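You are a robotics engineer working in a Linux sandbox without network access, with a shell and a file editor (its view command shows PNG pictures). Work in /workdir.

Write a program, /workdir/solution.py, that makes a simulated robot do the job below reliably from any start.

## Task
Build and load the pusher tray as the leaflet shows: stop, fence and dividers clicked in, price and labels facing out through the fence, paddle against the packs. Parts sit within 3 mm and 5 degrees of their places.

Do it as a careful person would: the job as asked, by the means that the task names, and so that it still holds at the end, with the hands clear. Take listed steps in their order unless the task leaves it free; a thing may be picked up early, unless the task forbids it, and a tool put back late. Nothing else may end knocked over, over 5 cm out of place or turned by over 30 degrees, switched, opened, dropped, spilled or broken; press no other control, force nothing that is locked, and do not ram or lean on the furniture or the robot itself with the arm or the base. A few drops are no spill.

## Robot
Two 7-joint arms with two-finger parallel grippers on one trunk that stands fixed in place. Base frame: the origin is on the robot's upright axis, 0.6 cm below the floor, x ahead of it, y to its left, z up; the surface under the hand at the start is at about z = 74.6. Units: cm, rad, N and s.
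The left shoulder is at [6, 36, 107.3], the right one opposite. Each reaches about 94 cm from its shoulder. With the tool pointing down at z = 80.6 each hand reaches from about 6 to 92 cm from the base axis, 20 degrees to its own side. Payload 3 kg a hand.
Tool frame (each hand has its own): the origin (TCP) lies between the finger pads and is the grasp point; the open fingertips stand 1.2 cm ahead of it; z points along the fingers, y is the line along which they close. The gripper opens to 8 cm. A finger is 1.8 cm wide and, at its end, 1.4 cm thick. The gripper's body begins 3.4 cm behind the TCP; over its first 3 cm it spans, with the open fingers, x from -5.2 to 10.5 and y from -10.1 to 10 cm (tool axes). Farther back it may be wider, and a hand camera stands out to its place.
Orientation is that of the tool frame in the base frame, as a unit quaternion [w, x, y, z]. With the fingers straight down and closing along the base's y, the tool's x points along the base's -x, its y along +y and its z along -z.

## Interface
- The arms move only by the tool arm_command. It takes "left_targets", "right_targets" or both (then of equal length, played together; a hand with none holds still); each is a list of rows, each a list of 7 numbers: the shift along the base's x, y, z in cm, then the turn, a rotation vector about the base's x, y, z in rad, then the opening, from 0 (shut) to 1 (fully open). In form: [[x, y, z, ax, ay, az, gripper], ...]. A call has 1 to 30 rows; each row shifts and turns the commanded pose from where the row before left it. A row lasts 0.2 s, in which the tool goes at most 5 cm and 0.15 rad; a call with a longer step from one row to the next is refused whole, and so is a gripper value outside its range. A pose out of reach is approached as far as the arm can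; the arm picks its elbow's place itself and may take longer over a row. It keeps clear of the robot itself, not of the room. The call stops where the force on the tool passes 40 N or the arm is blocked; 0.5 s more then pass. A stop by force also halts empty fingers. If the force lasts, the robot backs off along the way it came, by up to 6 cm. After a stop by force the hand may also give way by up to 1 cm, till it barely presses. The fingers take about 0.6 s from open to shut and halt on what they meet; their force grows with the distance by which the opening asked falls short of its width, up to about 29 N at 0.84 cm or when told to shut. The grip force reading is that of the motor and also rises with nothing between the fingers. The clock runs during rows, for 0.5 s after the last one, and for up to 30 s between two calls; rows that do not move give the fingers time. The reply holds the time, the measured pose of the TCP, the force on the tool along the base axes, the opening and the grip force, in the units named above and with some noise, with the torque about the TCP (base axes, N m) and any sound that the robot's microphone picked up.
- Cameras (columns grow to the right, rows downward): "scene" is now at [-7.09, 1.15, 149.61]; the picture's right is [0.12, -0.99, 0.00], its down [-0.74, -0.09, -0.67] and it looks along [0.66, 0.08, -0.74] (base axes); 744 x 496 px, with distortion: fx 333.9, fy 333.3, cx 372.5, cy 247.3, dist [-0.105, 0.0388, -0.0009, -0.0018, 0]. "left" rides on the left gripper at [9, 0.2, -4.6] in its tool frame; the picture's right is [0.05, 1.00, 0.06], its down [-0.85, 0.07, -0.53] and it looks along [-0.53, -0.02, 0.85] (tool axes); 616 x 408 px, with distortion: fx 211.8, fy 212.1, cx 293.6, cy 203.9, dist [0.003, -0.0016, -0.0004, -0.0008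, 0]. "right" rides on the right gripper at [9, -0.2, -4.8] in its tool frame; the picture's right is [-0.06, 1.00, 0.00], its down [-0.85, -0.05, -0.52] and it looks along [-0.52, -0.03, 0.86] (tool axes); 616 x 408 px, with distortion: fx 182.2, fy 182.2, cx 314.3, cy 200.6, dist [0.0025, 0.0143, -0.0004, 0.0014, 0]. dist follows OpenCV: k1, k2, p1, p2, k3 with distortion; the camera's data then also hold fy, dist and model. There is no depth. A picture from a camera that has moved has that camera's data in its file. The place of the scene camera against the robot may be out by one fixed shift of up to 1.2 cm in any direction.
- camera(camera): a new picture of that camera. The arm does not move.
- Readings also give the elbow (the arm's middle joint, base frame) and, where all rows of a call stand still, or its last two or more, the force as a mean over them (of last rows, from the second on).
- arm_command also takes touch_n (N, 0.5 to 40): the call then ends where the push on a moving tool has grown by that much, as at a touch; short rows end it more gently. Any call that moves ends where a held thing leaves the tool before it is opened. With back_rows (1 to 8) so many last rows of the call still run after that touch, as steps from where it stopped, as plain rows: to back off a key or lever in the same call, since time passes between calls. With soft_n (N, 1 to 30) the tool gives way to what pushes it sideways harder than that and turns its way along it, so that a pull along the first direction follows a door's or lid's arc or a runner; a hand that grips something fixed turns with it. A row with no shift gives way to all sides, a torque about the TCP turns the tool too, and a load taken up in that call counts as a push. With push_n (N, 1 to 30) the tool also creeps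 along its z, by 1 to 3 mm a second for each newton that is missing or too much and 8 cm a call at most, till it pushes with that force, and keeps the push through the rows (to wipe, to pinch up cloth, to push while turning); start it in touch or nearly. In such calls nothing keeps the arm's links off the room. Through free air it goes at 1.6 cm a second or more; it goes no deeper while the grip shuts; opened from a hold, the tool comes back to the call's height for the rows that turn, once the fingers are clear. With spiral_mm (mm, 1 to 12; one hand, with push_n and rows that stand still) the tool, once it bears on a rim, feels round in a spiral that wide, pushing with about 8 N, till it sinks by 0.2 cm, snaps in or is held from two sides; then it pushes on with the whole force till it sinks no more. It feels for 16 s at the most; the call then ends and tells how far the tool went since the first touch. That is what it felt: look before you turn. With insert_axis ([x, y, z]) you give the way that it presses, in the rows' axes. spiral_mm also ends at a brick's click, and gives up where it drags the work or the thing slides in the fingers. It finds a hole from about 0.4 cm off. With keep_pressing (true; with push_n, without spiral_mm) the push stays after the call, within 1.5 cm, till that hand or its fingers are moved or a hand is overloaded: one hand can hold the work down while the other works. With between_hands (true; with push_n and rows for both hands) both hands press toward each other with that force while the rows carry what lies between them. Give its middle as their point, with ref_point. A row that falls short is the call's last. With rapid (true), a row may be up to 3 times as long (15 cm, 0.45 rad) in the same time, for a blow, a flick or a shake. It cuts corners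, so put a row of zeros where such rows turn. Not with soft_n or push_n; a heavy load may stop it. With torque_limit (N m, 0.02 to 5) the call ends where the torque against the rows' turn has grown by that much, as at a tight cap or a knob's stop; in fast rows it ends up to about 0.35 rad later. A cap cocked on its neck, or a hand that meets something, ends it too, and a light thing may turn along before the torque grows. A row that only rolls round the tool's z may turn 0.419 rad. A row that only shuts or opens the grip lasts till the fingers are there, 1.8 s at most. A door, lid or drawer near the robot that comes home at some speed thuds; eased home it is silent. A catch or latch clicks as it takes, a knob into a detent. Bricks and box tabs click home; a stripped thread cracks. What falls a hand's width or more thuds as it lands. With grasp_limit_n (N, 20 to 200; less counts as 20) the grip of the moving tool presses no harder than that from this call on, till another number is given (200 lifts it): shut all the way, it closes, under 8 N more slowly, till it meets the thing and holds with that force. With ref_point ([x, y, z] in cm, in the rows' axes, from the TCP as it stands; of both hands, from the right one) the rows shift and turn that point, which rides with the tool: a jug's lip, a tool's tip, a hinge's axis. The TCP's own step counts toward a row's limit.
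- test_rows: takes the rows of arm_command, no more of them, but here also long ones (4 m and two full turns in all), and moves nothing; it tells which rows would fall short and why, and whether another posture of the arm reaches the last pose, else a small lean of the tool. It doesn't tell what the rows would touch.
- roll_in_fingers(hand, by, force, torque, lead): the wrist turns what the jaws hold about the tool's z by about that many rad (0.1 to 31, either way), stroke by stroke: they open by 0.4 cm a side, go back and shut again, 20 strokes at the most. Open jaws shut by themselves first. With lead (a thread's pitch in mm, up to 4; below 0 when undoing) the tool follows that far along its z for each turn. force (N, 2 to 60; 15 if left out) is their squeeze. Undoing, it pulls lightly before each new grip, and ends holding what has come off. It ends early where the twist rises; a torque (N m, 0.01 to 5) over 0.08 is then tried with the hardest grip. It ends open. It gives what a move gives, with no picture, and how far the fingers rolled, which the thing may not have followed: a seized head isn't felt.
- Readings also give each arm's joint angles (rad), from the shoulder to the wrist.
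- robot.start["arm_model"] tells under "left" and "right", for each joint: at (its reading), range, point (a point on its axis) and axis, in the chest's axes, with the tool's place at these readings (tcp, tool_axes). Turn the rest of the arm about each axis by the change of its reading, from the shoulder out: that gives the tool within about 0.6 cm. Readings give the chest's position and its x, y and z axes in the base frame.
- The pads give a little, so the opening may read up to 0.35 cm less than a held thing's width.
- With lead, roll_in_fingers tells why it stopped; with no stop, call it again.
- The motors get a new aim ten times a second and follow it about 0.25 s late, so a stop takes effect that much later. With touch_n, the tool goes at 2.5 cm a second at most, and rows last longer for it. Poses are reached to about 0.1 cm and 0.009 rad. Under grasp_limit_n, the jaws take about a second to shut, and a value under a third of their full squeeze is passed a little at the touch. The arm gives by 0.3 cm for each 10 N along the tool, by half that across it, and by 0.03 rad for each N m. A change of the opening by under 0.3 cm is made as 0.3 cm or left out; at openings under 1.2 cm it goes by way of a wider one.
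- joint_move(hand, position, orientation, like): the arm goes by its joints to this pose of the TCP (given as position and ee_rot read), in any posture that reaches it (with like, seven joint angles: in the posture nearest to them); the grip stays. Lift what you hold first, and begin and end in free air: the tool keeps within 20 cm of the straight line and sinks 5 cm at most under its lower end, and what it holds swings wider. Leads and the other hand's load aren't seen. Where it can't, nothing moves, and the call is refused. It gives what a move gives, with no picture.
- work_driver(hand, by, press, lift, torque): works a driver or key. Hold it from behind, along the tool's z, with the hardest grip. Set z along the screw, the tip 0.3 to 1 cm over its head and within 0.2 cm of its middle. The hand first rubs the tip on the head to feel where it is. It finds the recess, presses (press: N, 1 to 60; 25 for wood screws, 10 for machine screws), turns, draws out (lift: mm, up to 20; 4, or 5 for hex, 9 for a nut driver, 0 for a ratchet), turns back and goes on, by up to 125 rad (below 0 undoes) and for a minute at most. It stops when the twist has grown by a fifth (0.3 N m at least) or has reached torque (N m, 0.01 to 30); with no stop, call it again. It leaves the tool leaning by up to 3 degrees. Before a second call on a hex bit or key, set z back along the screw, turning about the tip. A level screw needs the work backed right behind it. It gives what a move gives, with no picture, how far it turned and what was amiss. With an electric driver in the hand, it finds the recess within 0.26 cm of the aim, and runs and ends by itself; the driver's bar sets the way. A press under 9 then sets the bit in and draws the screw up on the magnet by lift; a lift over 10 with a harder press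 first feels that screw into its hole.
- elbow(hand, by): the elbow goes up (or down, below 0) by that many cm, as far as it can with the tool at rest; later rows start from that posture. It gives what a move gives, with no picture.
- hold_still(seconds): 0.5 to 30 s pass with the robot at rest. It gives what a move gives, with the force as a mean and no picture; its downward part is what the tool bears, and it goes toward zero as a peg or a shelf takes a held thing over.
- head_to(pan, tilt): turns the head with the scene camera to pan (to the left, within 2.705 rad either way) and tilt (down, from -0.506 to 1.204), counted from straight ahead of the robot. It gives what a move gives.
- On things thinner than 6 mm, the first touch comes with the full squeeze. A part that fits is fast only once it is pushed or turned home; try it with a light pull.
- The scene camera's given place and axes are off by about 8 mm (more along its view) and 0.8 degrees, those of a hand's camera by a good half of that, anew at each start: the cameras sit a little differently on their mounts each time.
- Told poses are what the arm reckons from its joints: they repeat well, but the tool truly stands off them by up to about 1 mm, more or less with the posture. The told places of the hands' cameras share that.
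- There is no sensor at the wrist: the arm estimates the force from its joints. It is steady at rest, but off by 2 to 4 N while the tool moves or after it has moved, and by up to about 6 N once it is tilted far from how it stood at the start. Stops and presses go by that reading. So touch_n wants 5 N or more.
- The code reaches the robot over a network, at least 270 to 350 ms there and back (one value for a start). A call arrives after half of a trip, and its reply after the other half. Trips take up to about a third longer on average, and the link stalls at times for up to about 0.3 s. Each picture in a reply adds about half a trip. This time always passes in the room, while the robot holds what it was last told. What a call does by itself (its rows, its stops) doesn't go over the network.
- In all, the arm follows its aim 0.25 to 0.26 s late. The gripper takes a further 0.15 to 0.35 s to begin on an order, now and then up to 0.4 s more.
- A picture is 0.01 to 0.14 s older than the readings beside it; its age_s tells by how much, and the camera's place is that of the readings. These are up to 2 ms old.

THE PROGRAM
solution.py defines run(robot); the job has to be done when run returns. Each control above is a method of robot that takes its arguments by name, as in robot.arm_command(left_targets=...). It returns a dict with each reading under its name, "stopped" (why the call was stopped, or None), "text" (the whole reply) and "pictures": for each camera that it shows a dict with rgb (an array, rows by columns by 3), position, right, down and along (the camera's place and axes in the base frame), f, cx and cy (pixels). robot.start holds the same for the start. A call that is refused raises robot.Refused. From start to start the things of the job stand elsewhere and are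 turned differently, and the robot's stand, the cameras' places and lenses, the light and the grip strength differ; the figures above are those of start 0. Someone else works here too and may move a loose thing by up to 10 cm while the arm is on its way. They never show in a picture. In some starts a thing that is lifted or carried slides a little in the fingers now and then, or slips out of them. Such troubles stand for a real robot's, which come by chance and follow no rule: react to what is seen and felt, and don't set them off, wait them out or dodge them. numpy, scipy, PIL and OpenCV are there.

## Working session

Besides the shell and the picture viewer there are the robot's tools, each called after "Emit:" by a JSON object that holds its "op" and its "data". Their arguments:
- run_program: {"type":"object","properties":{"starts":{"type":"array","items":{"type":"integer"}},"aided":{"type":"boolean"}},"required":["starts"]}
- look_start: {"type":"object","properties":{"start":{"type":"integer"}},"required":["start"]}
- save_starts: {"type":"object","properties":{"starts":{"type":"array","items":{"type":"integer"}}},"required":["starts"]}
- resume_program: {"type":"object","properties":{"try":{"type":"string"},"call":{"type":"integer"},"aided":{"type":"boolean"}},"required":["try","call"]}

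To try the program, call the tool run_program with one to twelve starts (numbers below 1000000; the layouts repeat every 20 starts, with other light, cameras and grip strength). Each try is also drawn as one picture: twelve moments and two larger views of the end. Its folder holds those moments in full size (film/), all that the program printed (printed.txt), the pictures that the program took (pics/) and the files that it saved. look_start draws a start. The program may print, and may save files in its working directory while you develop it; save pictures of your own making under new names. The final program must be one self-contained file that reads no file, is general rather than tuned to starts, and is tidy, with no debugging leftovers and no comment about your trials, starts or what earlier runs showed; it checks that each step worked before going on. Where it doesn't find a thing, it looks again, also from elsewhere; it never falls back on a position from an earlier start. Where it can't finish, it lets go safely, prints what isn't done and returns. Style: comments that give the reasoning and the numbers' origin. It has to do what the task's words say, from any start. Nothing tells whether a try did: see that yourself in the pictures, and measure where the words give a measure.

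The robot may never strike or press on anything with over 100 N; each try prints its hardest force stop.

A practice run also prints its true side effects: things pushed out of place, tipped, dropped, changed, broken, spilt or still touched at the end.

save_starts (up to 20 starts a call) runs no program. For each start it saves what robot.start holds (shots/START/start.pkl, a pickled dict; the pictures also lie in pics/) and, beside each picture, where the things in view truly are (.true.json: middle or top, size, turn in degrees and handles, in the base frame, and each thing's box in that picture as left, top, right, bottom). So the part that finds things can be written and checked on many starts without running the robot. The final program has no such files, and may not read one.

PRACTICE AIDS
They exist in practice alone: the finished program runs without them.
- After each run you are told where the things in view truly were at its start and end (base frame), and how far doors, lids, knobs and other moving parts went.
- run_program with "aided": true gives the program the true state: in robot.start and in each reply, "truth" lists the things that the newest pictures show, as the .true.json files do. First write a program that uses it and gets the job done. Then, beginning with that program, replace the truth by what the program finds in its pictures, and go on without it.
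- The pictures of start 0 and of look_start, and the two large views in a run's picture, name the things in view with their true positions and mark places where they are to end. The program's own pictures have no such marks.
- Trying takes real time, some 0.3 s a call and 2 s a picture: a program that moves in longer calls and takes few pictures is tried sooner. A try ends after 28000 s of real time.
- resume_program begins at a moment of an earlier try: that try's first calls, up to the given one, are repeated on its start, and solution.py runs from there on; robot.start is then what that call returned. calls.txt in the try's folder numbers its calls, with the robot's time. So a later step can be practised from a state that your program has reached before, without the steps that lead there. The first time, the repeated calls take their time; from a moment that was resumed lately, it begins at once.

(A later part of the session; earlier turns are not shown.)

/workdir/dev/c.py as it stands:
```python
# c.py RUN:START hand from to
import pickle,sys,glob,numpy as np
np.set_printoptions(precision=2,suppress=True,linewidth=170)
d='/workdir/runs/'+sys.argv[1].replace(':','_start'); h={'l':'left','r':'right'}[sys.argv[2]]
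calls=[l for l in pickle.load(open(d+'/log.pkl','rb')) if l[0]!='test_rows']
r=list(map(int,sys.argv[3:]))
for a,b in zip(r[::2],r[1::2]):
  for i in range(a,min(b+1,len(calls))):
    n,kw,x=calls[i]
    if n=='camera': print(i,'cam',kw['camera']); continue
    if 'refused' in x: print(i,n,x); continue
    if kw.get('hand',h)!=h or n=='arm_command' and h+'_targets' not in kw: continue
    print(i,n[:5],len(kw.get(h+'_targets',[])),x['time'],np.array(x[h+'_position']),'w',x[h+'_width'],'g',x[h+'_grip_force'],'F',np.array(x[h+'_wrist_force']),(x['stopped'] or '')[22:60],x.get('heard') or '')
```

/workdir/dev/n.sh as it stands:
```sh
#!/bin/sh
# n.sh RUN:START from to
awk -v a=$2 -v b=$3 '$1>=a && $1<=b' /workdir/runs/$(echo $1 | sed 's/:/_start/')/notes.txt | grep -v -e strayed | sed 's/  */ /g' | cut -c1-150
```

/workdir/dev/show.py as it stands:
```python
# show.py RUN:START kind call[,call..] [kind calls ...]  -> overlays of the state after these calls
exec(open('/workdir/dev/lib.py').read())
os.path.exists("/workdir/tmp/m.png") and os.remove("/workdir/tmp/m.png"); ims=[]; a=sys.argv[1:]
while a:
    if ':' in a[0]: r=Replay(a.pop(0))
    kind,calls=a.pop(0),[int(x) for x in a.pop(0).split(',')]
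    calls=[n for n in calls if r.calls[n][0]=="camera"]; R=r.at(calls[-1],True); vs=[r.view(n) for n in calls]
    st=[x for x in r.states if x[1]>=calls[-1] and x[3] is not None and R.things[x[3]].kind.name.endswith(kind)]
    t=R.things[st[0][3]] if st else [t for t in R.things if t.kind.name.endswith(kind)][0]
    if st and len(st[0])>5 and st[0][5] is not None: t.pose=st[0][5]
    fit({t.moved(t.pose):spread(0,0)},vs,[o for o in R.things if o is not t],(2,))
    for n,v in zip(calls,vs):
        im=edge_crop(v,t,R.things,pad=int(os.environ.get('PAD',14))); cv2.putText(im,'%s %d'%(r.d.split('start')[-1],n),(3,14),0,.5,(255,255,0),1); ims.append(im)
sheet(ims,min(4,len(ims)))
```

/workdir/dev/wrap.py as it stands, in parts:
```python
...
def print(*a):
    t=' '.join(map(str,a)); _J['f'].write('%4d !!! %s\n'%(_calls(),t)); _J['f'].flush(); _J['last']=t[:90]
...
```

```bash
cd /workdir && cat src/c_vision.py
```

```text
# ---------------------------------------------------------------------------------------------
# Seeing. A thing is first found by its colour and outline, then measured by its edges.
# ---------------------------------------------------------------------------------------------


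def ramp(value, none, full):
    return np.clip((value - none) / (full - none), 0, 1)


# A colour is a list of tests on the logarithms of red, green and blue, the table's grey being
# zero: (weights, the value that fails, the value that passes). The first test also tells the
# inside of an outline from the outside.
COLOURS = {
    "red": [((1, -1, 0), 0.3, 0.6), ((1, -1.5, 0.5), 0.15, 0.35)],
    "yellow": [((0, 1, -1), 0.35, 0.65), ((1, -1, 0), 0, 0.1), ((1, -1.5, 0.5), 0.35, 0.15)],
    "green": [((-1, 1, 0), 0.12, 0.32), ((0, 1, -1), -0.05, 0.1)],
    "blue": [((-1, 0, 1), 0.2, 0.45), ((0, -1, 1), 0.05, 0.2)],
    "dark": [((0, -1, 0), 0.2, 0.5), ((-1, 0, 0), 0.2, 0.5), ((-1, 1, 0), 0.4, 0.2)],
    "clear": [((-1, 0, 1), 0, 0.1), ((-1, 0, 1), 0.35, 0.2), ((0, 1, -1), 0.08, 0.02)],
    "leaves": [((-1, 2, -1), 0.03, 0.17), ((1, -1, 0), 0.08, 0.03), ((1, -0.2, -0.8), 0.0, 0.05)],
    "print": [((-1, 0, 0), 0.1, 0.7)],
}


def tint(weights, rgb):
    return np.log(np.maximum(rgb, 0) + 0.04) @ np.float32(weights)


def sample(image, pixels, how=cv2.INTER_LINEAR):
    """Values of an image at pixels given in an array of any shape; zero outside the image."""
    pixels = np.asarray(pixels, np.float32)
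    values = cv2.remap(image, pixels.reshape(len(pixels), -1, 2), None, how)
    return values.reshape(pixels.shape[:-1] + image.shape[2:])


class Camera:
    """A lens, and how its true pose differs from the told one."""

    def __init__(self, name, picture):
        self.name, self.error = name, np.eye(4)
        self.size = np.array(picture["rgb"].shape[1::-1])
        self.focal = np.array([picture["f"], picture.get("fy", picture["f"])])
        self.centre = np.array([picture["cx"], picture["cy"]])
        self.distortion = np.array(picture.get("dist", np.zeros(5)), float)
        # The ray through every fourth pixel.
        pixels = np.stack(np.meshgrid(*[np.arange(1.5, n, 4) for n in self.size]), axis=-1)
        flat = cv2.undistortPointsIter(((pixels - self.centre) / self.focal).reshape(-1, 1, 2), np.eye(3),
                                       self.distortion, None, None, (cv2.TERM_CRITERIA_COUNT, 30, 0))
        self.rays = unit(np.dstack([flat.reshape(pixels.shape), np.ones(pixels.shape[:2])]))
        self.widest = (flat ** 2).sum(axis=-1).max()

    def project(self, points):
        x, y = np.moveaxis(points[..., :2] / np.maximum(points[..., 2:], 1e-2), -1, 0)
        k1, k2, p1, p2, k3 = self.distortion
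        r = np.minimum(x * x + y * y, self.widest)      # beyond the corners the polynomial folds back
        gain = 1 + r * (k1 + r * (k2 + r * k3)) + 2 * np.clip(p1 * y + p2 * x, -0.1, 0.1)
        return np.stack([x * gain + p2 * r, y * gain + p1 * r], axis=-1) * self.focal + self.centre


def told_pose(picture):
    axes = np.transpose([picture["right"], picture["down"], picture["along"]])
    return pose(picture["position"], Rotation.from_matrix(axes).as_matrix())


class View:
    """A picture, balanced to the table's grey, with the robot's own parts masked."""

    def __init__(self, camera, picture, balls, table_points):
        self.camera, self.told = camera, told_pose(picture)
        self.error = np.eye(4)      # of this one picture's pose, on top of the camera's
        rays = camera.rays @ self.pose[:3, :3].T
        # How far the camera sees along each ray before it meets the robot.
        depth = np.full(rays.shape[:2], 999.0)
        for centres, radii in balls:
            towards = centres - self.pose[:3, 3]
            far = np.linalg.norm(towards, axis=1)
            shows = (far > radii + 0.35) & (towards @ self.pose[:3, 2] > 2.5)
            meets = rays @ towards[shows].T > np.sqrt((far ** 2 - (radii + 0.35) ** 2)[shows])
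            depth = np.minimum(depth, np.where(meets, (far - radii)[shows], 999).min(axis=2, initial=999))
        self.depth = cv2.resize(np.float32(depth), tuple(camera.size), interpolation=cv2.INTER_NEAREST)
        self.depth[:3] = self.depth[-3:] = self.depth[:, :3] = self.depth[:, -3:] = 0
        self.free = np.float32(self.depth > 900)
        rgb = cv2.GaussianBlur(np.float32(picture["rgb"]), (0, 0), 0.6)
        shown = table_points[self.sees(table_points)]
        greys = sample(rgb, self.project(shown)) if len(shown) > 50 else rgb[::8, ::8].reshape(-1, 3)
        light = greys.mean(axis=1, keepdims=True) + 1
        lit = light[:, 0] >= 0.7 * np.percentile(light, 70)
        self.rgb = rgb / (np.median(greys[lit] / light[lit], axis=0) * np.median(light[lit]))
        self.maps = {}

    @property
    def pose(self):
        return self.told @ self.camera.error @ self.error

    @property
    def eye(self):
        return self.pose[:3, 3]

    def project(self, points):
        return self.camera.project(carry(inverse(self.pose), points))

    def sees(self, points, things=()):
        """Which of the points lie in the picture, hidden neither by the robot nor by these things."""
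        seen = sample(self.depth, self.project(points), cv2.INTER_NEAREST) > np.linalg.norm(points - self.eye, axis=1)
        for thing in things:
            towards = thing.middle - self.eye
            beside = np.linalg.norm(np.cross(unit(points - self.eye), towards), axis=-1)
            near = seen & (beside < thing.body.radius + 0.5)
            if near.any():
                back = inverse(thing.pose)
                seen[near] = ~thing.body.hides(carry(back, self.eye), carry(back, points[near]), 0.15)
        return seen

    def map_of(self, colour):
        """How much, from 0 to 1, each pixel is of that colour."""
        if colour not in self.maps:
            rgb = cv2.GaussianBlur(self.rgb, (0, 0), 0.8)
            self.maps[colour] = np.min([ramp(tint(w, rgb), none, full) for w, none, full in COLOURS[colour]], axis=0)
            if colour == "leaves":      # they are mottled, unlike floor and paper of the same tint
                light = tint(Y, self.rgb)
                mottle = cv2.GaussianBlur(np.minimum(abs(light - cv2.medianBlur(light, 5)), 0.06), (0, 0), 2.5)
                self.maps[colour] *= ramp(mottle, 0.008, 0.02)
        return self.maps[colour]

    def uncovered(self, things):
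        """Where neither the robot nor these things are; the flat track hides nothing."""
        covered = self.outline([thing for thing in things if thing.kind is not TRACK])
        return self.free * (1 - cv2.dilate(covered, np.ones((5, 5))))

    def outline(self, things):
        """1 where the things lie in the picture, else 0."""
        mask = np.zeros_like(self.free)
        for thing in things:
            for solid in thing.look.solids:
                points = carry(inverse(self.pose) @ thing.pose, solid.corners)
                if thing.look.radius > 10:      # the lens bends long edges, and may even be beside them
                    points = np.linspace(points, points[:, None], 7).reshape(-1, 3)
                points = points[unit(points)[:, 2] > 0.2]
                if len(points):
                    fill(mask, self.camera.project(points), 1)
        return mask


def fill(image, pixels, value):
    hull = cv2.convexHull(np.int32(np.round(np.clip(pixels, -3000, 3000) * 16)))
    cv2.fillConvexPoly(image, hull, value, cv2.LINE_8, 4)


class Edges:
    """The edges of a thing that a view should show, and where it does show them."""

    def __init__(self, view, thing, others, reach):
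        look, eye = thing.look, carry(inverse(thing.pose), view.eye)
        points = carry(thing.pose, look.points)
        facing = (np.einsum("nfk,nk->nf", look.faces, eye - look.points) > 0).sum(axis=1)
        shows = (facing > 0) & ~look.hides(eye, look.points, -0.01)
        shows &= view.sees(points, [t for t in others if t is not thing])
        self.points = points = points[shows]
        self.miss = self.weight = self.blur = np.zeros(0)
        if len(points) < 2:
            return
        pixels = view.project(points)
        along = unit(view.project(points + 0.01 * look.along[shows] @ thing.pose[:3, :3].T) - pixels)
        outward = view.project(points + 0.01 * look.faces[shows].sum(axis=1) @ thing.pose[:3, :3].T) - pixels
        across = along[:, ::-1] * [-1, 1]
        across *= np.where((across * outward).sum(axis=1, keepdims=True) < 0, -1, 1)
        contour = facing[shows] == 1
        outer = contour & (sample(view.outline([thing]), pixels + 3 * across) < 0.5)
        # Inner edges are easily mistaken: take them only from close by, and not hard by another.
        number = look.edge[shows]
        crowded = ((cdist(pixels, pixels) < 3) & (number[:, None] != number)).any(axis=1)
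        sharp = np.einsum("nk,nk->n", *look.faces[shows].transpose(1, 0, 2)) < 0.5
        used = outer | (reach <= 5) & (contour | sharp & ~crowded)

        steps = np.arange(-reach - 2.5, reach + 2.6, 0.5)
        strip = (pixels[:, None, None] + across[:, None, None] * steps[:, None, None]
                 + along[:, None, None] * np.arange(-3, 3.1, 1.5)[:, None])
        profile = sample(view.rgb, strip, cv2.INTER_CUBIC).mean(axis=2)
        slope = np.linalg.norm(profile[:, 5:-3] - profile[:, 3:-5], axis=2)
        before, peak, after = slope[:, :-2], slope[:, 1:-1], slope[:, 2:]
        far = np.linalg.norm(points - view.eye, axis=1, keepdims=True)
        trust = (peak >= before) * (peak > after) * (sample(view.depth, strip[:, 5:-5, 2], cv2.INTER_NEAREST) > far) * 1.0
        if thing.kind.plain:
            weights, _, full = COLOURS[thing.kind.colour][0]
            like = tint(weights, profile[outer]) / full
            trust[outer] *= ramp(like[:, :-10] - like[:, 10:], 0.1, 0.4)
        steps = steps[5:-5]
        best = np.arange(len(points)), (trust * np.sqrt(peak) * np.exp(-(steps / reach) ** 2)).argmax(axis=1)
        curve = np.minimum(before[best] - 2 * peak[best] + after[best], -1e-9)
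        self.miss = (steps[best[1]] + 0.25 * (before[best] - after[best]) / curve)[used]
        self.weight = (trust[best] * ramp(peak[best], 0.004, 0.03))[used]
        self.points = points[used]
        # How many pixels each point moves across its edge for a shift of 1 cm along x, y and z.
        self.lever = np.transpose([((view.project(points + 0.01 * axis) - pixels) * across).sum(axis=1) * 100
                                   for axis in (X, Y, Z)])[used]
        # From close by, the half millimetre by which a part differs from its model outweighs a pixel.
        self.blur = np.hypot(0.9, 0.06 * np.linalg.norm(self.lever, axis=1))

    def effect(self, pivot):
        """The same for a shift, a turn about the pivot and a growth from it."""
        arm = self.points - pivot
        return np.c_[self.lever, np.cross(arm, self.lever), (arm * self.lever).sum(axis=1)]


def spread(shifts, turns, growth=0.0, frame=np.eye(4)):
    """How far a pose may be off: shifts along, and turns about, a frame's axes."""
    return block_diag(frame[:3, :3] * shifts, frame[:3, :3] * turns, growth)


ON_TABLE = spread((1, 1, 0.03), (0.003, 0.003, 0.3))
ANYHOW = spread(1, 0.2)
CAMERA_SPREAD = np.array([0.5, 0.5, 0.8, 0.01, 0.01, 0.01])     # as the robot's description gives them
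VIEW_SPREAD = np.array([0.03, 0.03, 0.03, 0.001, 0.001, 0.001])


def fit(spreads, views, others=(), reaches=(7, 4, 3, 2, 2), cameras=()):
    """Move the things (the keys of spreads) till their edges lie on those in the views.

    The pose of each view may give a little, and so may the mounts of the cameras named. Each round
    seeks edges within so many pixels as reaches says. Each thing is left with its support, the
    share of its edges that were found, and its doubt, the covariance of its pose.
    """
    things = list(spreads)
    slots, size = {}, 0
    for owner in [*things, *views, *cameras]:
        slots[owner] = slice(size, size + (spreads[owner].shape[1] if owner in spreads else 6))
        size = slots[owner].stop
    for view in views:
        view.error = np.eye(4)
    total = np.zeros(size)
    for reach in reaches:
        found = {(v, t): Edges(v, t, [*others, *things], reach) for v in views for t in things}
        rows = [np.zeros((0, size))]
        for (view, thing), edges in found.items():
            rows.append(np.zeros((len(edges.miss), size)))
            if len(edges.miss):
                rows[-1][:, slots[thing]] = edges.effect(thing.pose[:3, 3]) @ spreads[thing]
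                of_eye = -edges.effect(view.eye) @ spread(1, 1, frame=view.pose)[:, :6]
                rows[-1][:, slots[view]] = of_eye * VIEW_SPREAD
                if view.camera in cameras:
                    rows[-1][:, slots[view.camera]] = of_eye * CAMERA_SPREAD
        J = np.vstack(rows)
        miss, weight, blur = np.hstack([[edges.miss, edges.weight, edges.blur] for edges in found.values()])
        step = np.zeros(size)
        for tolerance in reach * np.array([0.8, 0.6, 0.45, 0.35, 0.3, 0.3, 0.3]):
            weighted = J.T * (weight * (2 / reach / blur / (1 + ((miss - J @ step) / (tolerance * blur)) ** 2)) ** 2)
            doubt = np.linalg.inv(weighted @ J + np.eye(size))
            step = doubt @ (weighted @ miss - total)
        total += step
        for thing in things:
            change = spreads[thing] @ step[slots[thing]]
            thing.pose = stepped(thing.pose, change)
            if change[6]:
                thing.resize(thing.scale * (1 + change[6]))
        for owner in [*views, *cameras]:
            change = step[slots[owner]] * (VIEW_SPREAD if owner in views else CAMERA_SPREAD)
            owner.error = owner.error @ stepped(np.eye(4), change)
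    owners = np.repeat([things.index(t) for _, t in found], [len(edges.miss) for edges in found.values()])
    hits = weight * np.exp(-((miss - J @ step) / (0.8 * blur)) ** 2)
    for number, thing in enumerate(things):
        thing.support = hits[owners == number].sum() / ((owners == number).sum() + 10)
        thing.doubt = spreads[thing] @ doubt[slots[thing], slots[thing]] @ spreads[thing].T


def match(thing, poses, offsets, views, others):
    """How well, from 0 to 1, the thing's colour is where it should be, for each pose and offset.

    It is the overlap of the views' colour maps with drawings of the thing; colour just outside
    the drawing counts against it, and what the robot or another thing covers does not count.
    """
    common, total = np.zeros((2, len(poses), len(offsets)))
    corners = np.vstack([carry(T, thing.body.corners) for T in poses])
    middle = corners.mean(axis=0)
    for view in views:
        pixels = view.project(corners)
        zoom = np.clip(8 * thing.body.radius, 40, 100) / np.ptp(pixels, axis=0).max()
        moves = (view.project(middle + offsets) - view.project(middle)) * zoom
        border, size = int(abs(moves).max()) + 2, np.int32(np.ptp(pixels, axis=0) * zoom) + 8
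        if border > 200:
            continue
        corner = pixels.min(axis=0) - 3 / zoom
        counts = view.uncovered(others)
        counts, shown = [cv2.warpAffine(image, np.c_[zoom * np.eye(2), border - zoom * corner], size + 2 * border)
                         for image in (counts, counts * view.map_of(thing.kind.colour))]

        def overlap(image, drawing):
            return sample(cv2.matchTemplate(image, drawing, cv2.TM_CCORR), border + moves)

        for number, T in enumerate(poses):
            # Drawn three times as large, since a polygon's rim pixels all count as inside.
            drawing = np.zeros(3 * size[::-1], np.float32)
            for hull, shade, normal in thing.kind.paint:
                points = carry(T, hull * thing.scale)
                if (view.eye - points[0]) @ T[:3, :3] @ normal >= 0:
                    fill(drawing, 3 * zoom * (view.project(points) - corner) + 1, max(shade, 0.01))
            drawing = cv2.resize(drawing, size, interpolation=cv2.INTER_AREA)
            around = cv2.dilate(np.float32(drawing > 0), np.ones((7, 7)))
            common[number] += 2 * overlap(shown, drawing)
            total[number] += overlap(counts, drawing ** 2) + overlap(shown ** 2, around)
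    return common / (total + 20)


def agreement(thing, views, others):
    return match(thing, [thing.pose], np.zeros((1, 3)), views, others).item()


def facing(thing, views, others):
    """From 1, if the thing's mark is where it should be, to -1, if it is turned round; 0 if that doesn't show."""
    mark, contrasts = thing.kind.mark, []
    for view in views if mark else ():
        patches = [carry(thing.pose @ thing.sized(T), mark.patch * thing.scale) for T in (np.eye(4), mark.flip)]
        shown = view.sees(patches[0], others) & view.sees(patches[1], others)
        towards = unit(view.eye - thing.middle) @ thing.pose[:3, :3] @ mark.normal
        if shown.mean() > (0.18 if thing.kind is CARD else 0.5) and abs(towards) > 0.45:
            here, flipped = [np.median(tint(mark.weights, sample(view.rgb, view.project(patch[shown])))) / mark.contrast
                             for patch in patches]
            # The card's two patches lie back to back, and only the nearer one shows.
            contrasts.append(np.sign(towards) * (2 * here - 1) if thing.kind is CARD else here - flipped)
    return np.clip(np.median(contrasts), -1, 1) if contrasts else 0


def grid(centre, half_x, half_y, step):
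    x, y = np.meshgrid(*[np.arange(-half, half + step / 2, step) for half in (half_x, half_y)], indexing="ij")
    return np.stack([x, y, 0 * x], axis=-1) + centre


def likely_spots(thing, height, area, views, others, count=4):
    """The places in an area (a grid on the table) where the views agree on the thing's colour."""
    points = area.reshape(-1, 3) + height * Z
    colour, seen = np.zeros((2, len(points)))
    for view in views:
        pixels = view.project(points)
        counts = sample(view.uncovered(others), pixels) * unit(view.eye - points)[:, 2] ** 2
        colour += counts * sample(view.map_of(thing.kind.colour), pixels)
        seen += counts
    step = np.linalg.norm(area[1, 0] - area[0, 0])
    heat = cv2.GaussianBlur((colour / (seen + 0.2)).reshape(area.shape[:2]), (0, 0), thing.kind.blot / step)
    # The floor and the neighbouring tables are coloured too, but run on for longer than any part.
    line = np.ones((1, int((2 * thing.body.radius + 8) / step) | 1))
    heat = np.minimum(*[cv2.morphologyEx(heat, cv2.MORPH_TOPHAT, way) for way in (line, line.T)]).ravel()
    least = 0.35 * heat.max()
    while count and heat.max() > least:
        spot = points[heat.argmax()]
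        yield spot - height * Z
        heat[np.linalg.norm(points - spot, axis=1) < 4 * thing.kind.blot] = 0
        count -= 1


def best_views(point, views, count=5):
    """The views that show a point largest."""
    showing = [view for view in views if view.sees(point + box(1.5, 1.5, 0)).any()]
    return sorted(showing, key=lambda v: np.linalg.norm(v.eye - point) / v.camera.focal[0] ** 0.5)[:count]


def guesses(thing, rests, spot, views, others, count=3):
    """The likeliest poses of a thing that rests near a spot on the table."""
    turns = 4 * int(2 + 1.8 * min(thing.body.radius, 12))
    poses = [thing.resting(rest, spot, 2 * np.pi * k / turns) for rest in rests for k in range(turns)]
    within = 1 + 0.6 * thing.body.radius
    offsets = grid(0, within, within, 0.3).reshape(-1, 3)
    scores = match(thing, poses, offsets, views, others).reshape(len(rests), turns, -1)
    found, least = [], max(0.8 * scores.max(), 0.2)
    while len(found) < count and scores.max() > least:
        rest, k, best = np.unravel_index(scores.argmax(), scores.shape)
        T = pose(offsets[best]) @ poses[rest * turns + k]
        if all(np.dot(thing.moved(T).off(old), (1, 5)) > 1 for old in found):
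            found.append(T)
        alike = (k + np.arange(-(turns // 14), turns // 14 + 1)) % turns
        scores[rest][np.ix_(alike, np.linalg.norm(offsets - offsets[best], axis=1) < 0.4 * within)] = 0
    return found


def tumbled(thing, views, others):
    """A copy of the thing, tilted and shifted step by step toward the best match of its colour."""
    best = thing.pose
    for step in (1, 1, 0.6, 0.6, 0.3, 0.15):
        about = pose(carry(best, thing.body.middle))
        poses = [about @ turn(v * step * min(0.35, 2.5 / thing.body.radius)) @ inverse(about) @ best
                 for v in box(*[(-1, 0, 1)] * 3)]
        offsets = lattice(1, 1, 1) * 2.5 * step
        number, offset = np.unravel_index(match(thing, poses, offsets, views, others).argmax(), (27, len(offsets)))
        best = pose(offsets[offset]) @ poses[number]
    return thing.moved(best)


def measure(thing, views, others, freedom=ON_TABLE, reaches=(8, 5, 3, 2, 2)):
    """A copy of the thing fitted to the views, with a merit: about the mean of edge support and colour match."""
    thing, others = thing.moved(thing.pose), [other for other in others if other is not thing]
    fit({thing: freedom}, views, others, reaches)
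    if facing(thing, views, others) < -0.2:
        thing.pose = thing.pose @ thing.sized(thing.kind.mark.flip)
        fit({thing: freedom}, views, others, reaches)
    thing.merit = (thing.support + agreement(thing, views, others)) / 2
    if thing.kind.mark:
        thing.merit += 0.1 * (facing(thing, views, others) - 0.5)
    return thing


def find(thing, rests, area, views, others, freedom=ON_TABLE):
    """Copies of the thing at the places in the area where the views show the like of it, best first."""
    height = carry(thing.sized(rests[0]), thing.body.middle)[2]
    others = [other for other in others if other is not thing]
    candidates = []
    for spot in likely_spots(thing, height, area, views, others):
        near = best_views(spot + height * Z, views)
        candidates += [measure(thing.moved(T), near, others, freedom) for T in guesses(thing, rests, spot, near, others)]
    return ranked(candidates)


def ranked(candidates):
    return sorted(candidates, key=lambda candidate: -candidate.merit)
```

```bash
cd /workdir && OMP_NUM_THREADS=1 PAD=40 python dev/show.py 018:5 fence 173,174,175 fence 238,239,240,241,242,243,244; python dev/c.py 018:5 l 164 176; grep -h ' load ' runs/01[578]_*/notes.txt | awk '{k=$4; if($5!="sup") k=$5; for(i=1;i<=NF;i++) if($i=="sup") s=$(i+1); a[k]=a[k]" "s} END{for(k in a) print k, a[k]}' | python -c "
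import sys
for l in sys.stdin:
    w=l.split(); v=sorted(map(float,w[1:])); print(w[0],len(v),v[:7],v[len(v)//2])"
```

```text
164 arm_c 1 332.1 [ 55.34 -22.91  83.56] w 3.6 g 0.0 F [ 0.6 -2.1 -1.2]  
165 arm_c 26 338.1 [ 55.31 -22.89  77.27] w 3.6 g 0.2 F [ 1.7 -2.1 -2.3]  
166 arm_c 1 339.6 [ 55.31 -22.89  77.29] w 1.22 g 34.5 F [ 1.8 -2.2 -2. ]  
167 arm_c 4 341.2 [ 55.33 -22.86  80.87] w 1.22 g 34.5 F [ 2.2 -4.1 -1.5]  
168 arm_c 3 342.7 [ 55.34 -22.88  86.14] w 1.22 g 35.0 F [ 2.1 -5.  -1.8]  
169 joint 0 350.3 [62.79  3.89 86.22] w 1.22 g 35.1 F [ 0.5 -4.4 -2. ]  
170 arm_c 3 351.8 [62.79  3.79 80.27] w 1.22 g 34.9 F [-1.2 -4.9  0.3]  
174 cam right
175 cam left
176 arm_c 1 362.6 [62.99  3.81 79.53] w 1.22 g 35.3 F [-0.1 -3.8  0.8]  
put 2 [0.74, 0.76] 0.76
divider 43 [0.54, 0.56, 0.57, 0.58, 0.58, 0.58, 0.59] 0.64
fence 63 [0.45, 0.54, 0.55, 0.58, 0.58, 0.6, 0.61] 0.7
load 1 [0.65] 0.65
pack 78 [0.44, 0.54, 0.56, 0.58, 0.58, 0.59, 0.59] 0.65
card 31 [0.65, 0.68, 0.7, 0.74, 0.74, 0.74, 0.74] 0.78
holder 6 [0.78, 0.82, 0.83, 0.84, 0.85, 0.86] 0.84
click 2 [0.63, 0.66] 0.66
spring 24 [0.53, 0.53, 0.57, 0.58, 0.59, 0.6, 0.61] 0.67
paddle 70 [0.64, 0.65, 0.66, 0.67, 0.67, 0.68, 0.68] 0.72
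stop 36 [0.64, 0.64, 0.65, 0.65, 0.66, 0.66, 0.68] 0.73
```

View /workdir/tmp/m.png

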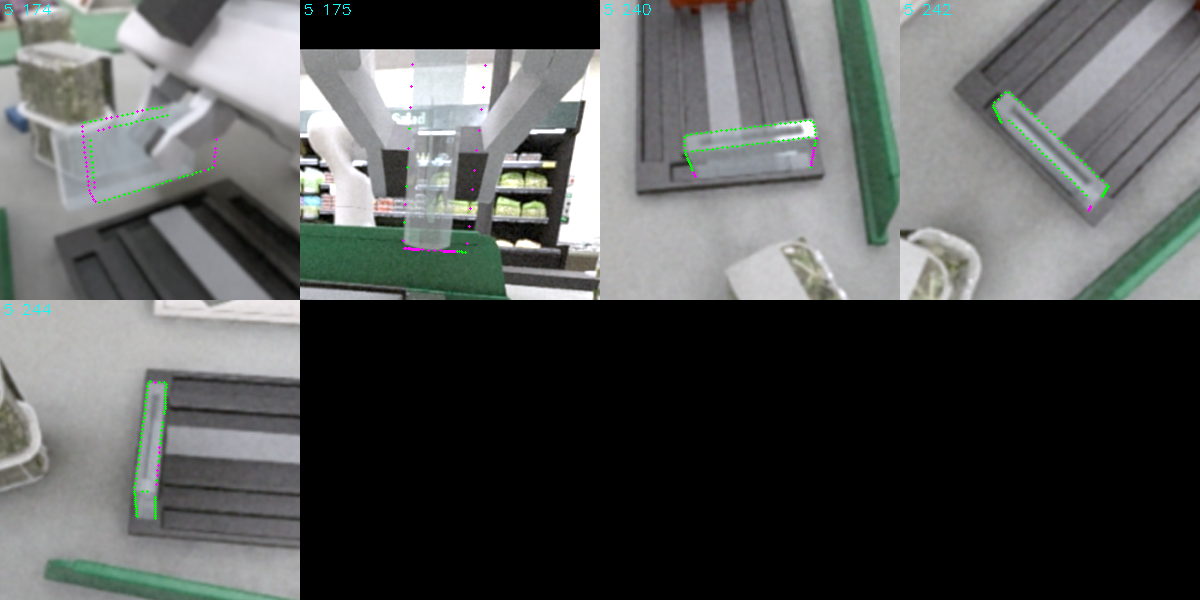

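```bash
cd /workdir && grep ' load ' runs/01[2-8]_*/notes.txt | grep -v '!!!' | sed 's/runs.//; s/.notes.txt//; s/  */ /g' | awk '{for(i=1;i<=NF;i++) if($i=="moved"){m=$(i+1);a=$(i+2);s=$(i-1)}; if(m>0.45||a>3||s<0.5) print}' | cut -c1-130; echo; grep -h -c 'held thing left' runs/01[2-8]_*/notes.txt | paste -sd' '; sh dev/n.sh 018:6 95 135; python dev/c.py 018:6 l 98 112
```

```text
012_start2: 108 266 load paddle sup 0.78 moved 0.15 3.9 err(0.03 -0.11 0.05|4 t3) 0.78 0.00
012_start5: 128 271 load fence sup 0.78 moved 0.47 0.4 err(-0.07 0.00 0.12|120 t90) 0.78 0.00
012_start6: 251 506 load stop sup 0.80 moved 0.04 5.4 err(0.06 0.00 0.07|5 t0) 0.72 0.74
012_start6: 519 972 load pack sup 0.67 moved 0.53 0.5 err(0.03 -0.04 0.03|1 t0) 0.52 0.90
014_start2: 18 37 load pack sup 0.54 moved 0.61 1.8 err(0.02 -0.07 -0.23|2 t0) 0.48 0.00
015_start11: 238 486 load stop sup 0.76 moved 1.15 34.5 err(-0.07 -0.03 -0.07|145 t54) 0.32 0.00
015_start11: 307 619 load price card sup 0.79 moved 1.55 0.7 err(0.07 -0.00 0.03|1 t0) 0.62 0.78
015_start15: 202 394 load stop sup 0.72 moved 0.05 4.7 err(0.09 0.06 -0.03|5 t1) 0.67 0.78
015_start17: 150 315 load spring sup 0.53 moved 0.47 0.1 err(-0.08 -0.35 0.06|0 t90) 0.46 0.89
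015_start7: 217 408 load fence sup 0.84 moved 0.97 0.7 err(-0.02 0.02 -0.07|1 t1) 0.37 0.83
015_start9: 200 402 load stop sup 0.65 moved 1.47 1.0 err(-0.12 -0.05 -1.46|1 t0) 0.54 0.00
018_start0: 243 489 load stop sup 0.87 moved 0.07 3.1 err(-0.01 0.14 -0.05|22 t91) 0.87 0.00
018_start0: 511 952 load pack sup 0.61 moved 0.60 0.7 err(0.02 -0.03 0.00|1 t0) 0.53 0.87
018_start0: 574 1084 load pack sup 0.44 moved 0.20 2.1 err(-0.18 0.44 -0.20|3 t10) 0.44 0.85
018_start12: 305 607 load divider sup 0.68 moved 0.58 0.4 err(-0.02 -0.25 -0.58|0 t0) 0.62 0.82
018_start17: 727 1368 load price card sup 0.80 moved 1.73 10.7 err(0.02 -0.00 -0.11|11 t11) 0.38 0.82
018_start2: 446 913 load pack sup 0.67 moved 0.58 0.8 err(0.01 -0.05 0.00|1 t0) 0.59 0.83
018_start5: 113 234 load spring sup 0.63 moved 0.92 0.1 err(0.06 -0.08 -0.87|1 t90) 0.51 0.89
018_start5: 175 359 load fence sup 0.45 moved 0.28 0.8 err(1.60 0.59 -0.11|1 t0) 0.45 0.74
018_start5: 353 724 load fence sup 0.61 moved 0.36 12.0 err(0.21 0.00 0.34|12 t11) 0.45 0.41
018_start5: 406 821 load fence sup 0.66 moved 0.35 15.0 err(0.18 0.27 -0.03|15 t19) 0.50 0.00
018_start9: 221 445 load stop sup 0.64 moved 1.17 1.2 err(-0.14 -0.00 -1.13|1 t0) 0.43 0.00

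1 0 1 0 0 0 1 1 0 0 0 0 0 0 0 0 0 0 0 0 0 1 0 0 0 0 0 0 0 1 0 0 0 1 1 0 0 1 0 0
 98 202 confirm track sup 0.84 moved 0.04 0.0 err(-0.01 0.10 0.00|0 t0) 0.90 0.00
 98 202 confirm paddle sup 0.65 moved 0.03 0.1 err(0.01 -0.03 -0.04|1 t0) 0.81 0.00
 98 202 check paddle 1.00 0.04 0.00
 98 202 STEP fit_spring 63.73
 98 202 plan spring 7.36 1.00 1.00 1.00
 98 202 plan pack 0.21 1.00 1.00 0.00
 104 216 confirm pack sup 0.69 moved 0.07 0.8 err(0.11 0.02 0.04|1 t0) 0.74 0.46
 107 223 grip pack 0.00 4.91 4.91 0.01 0.02 -0.01
 110 !!! Trouble: stopped in row 6 (left hand): the held thing left the tool; the commanded pose is now the measured one
 119 246 search pack sup 0.31 mer 0.31 err(-39.95 -44.92 0.05|2 t0) 
 125 265 search pack sup 0.33 mer 0.35 err(-39.42 -36.57 -0.48|90 t0) 
98 cam right
101 arm_c 1 211.5 [57.25 -6.29 89.85] w 8.0 g 0.1 F [-0.4 -0.6  0.6]  
102 joint 0 214.0 [ 34.63 -29.47  89.81] w 8.0 g 0.2 F [-1.2 -2.   0.7]  
103 arm_c 1 215.8 [ 34.53 -29.4   87.94] w 8.0 g 0.1 F [ 0.  -1.3  1.7]  
104 cam left
105 arm_c 2 217.8 [ 34.64 -29.49  86.43] w 7.29 g 0.1 F [ 0.  -2.4  0.9]  
106 arm_c 11 220.8 [ 34.66 -29.5   83.92] w 7.29 g 0.0 F [-0.5 -0.9  0.7]  
107 arm_c 1 223.0 [ 34.64 -29.46  83.88] w 4.91 g 17.8 F [-0.4 -0.3  1.4]  
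108 arm_c 4 224.6 [ 34.62 -29.46  87.37] w 4.91 g 17.7 F [-0.6 -2.2 -1.6]  
109 arm_c 6 226.9 [ 34.63 -29.47  99.43] w 3.9 g 0.0 F [-0.5 -1.3 -0.1]  hand): the held thing left the tool;  thud
110 hold_ 0 229.2 [ 34.62 -29.48  99.44] w 0.0 g 27.9 F [-0.8 -1.5  0. ]  thud, thud
111 arm_c 1 230.7 [ 34.62 -29.48  99.44] w 1.48 g 0.1 F [-0.5 -1.4 -0.2]  
112 joint 0 233.9 [ 62.07  22.19 108.73] w 1.48 g 0.1 F [-1.4 -2.1  0.9]  
```

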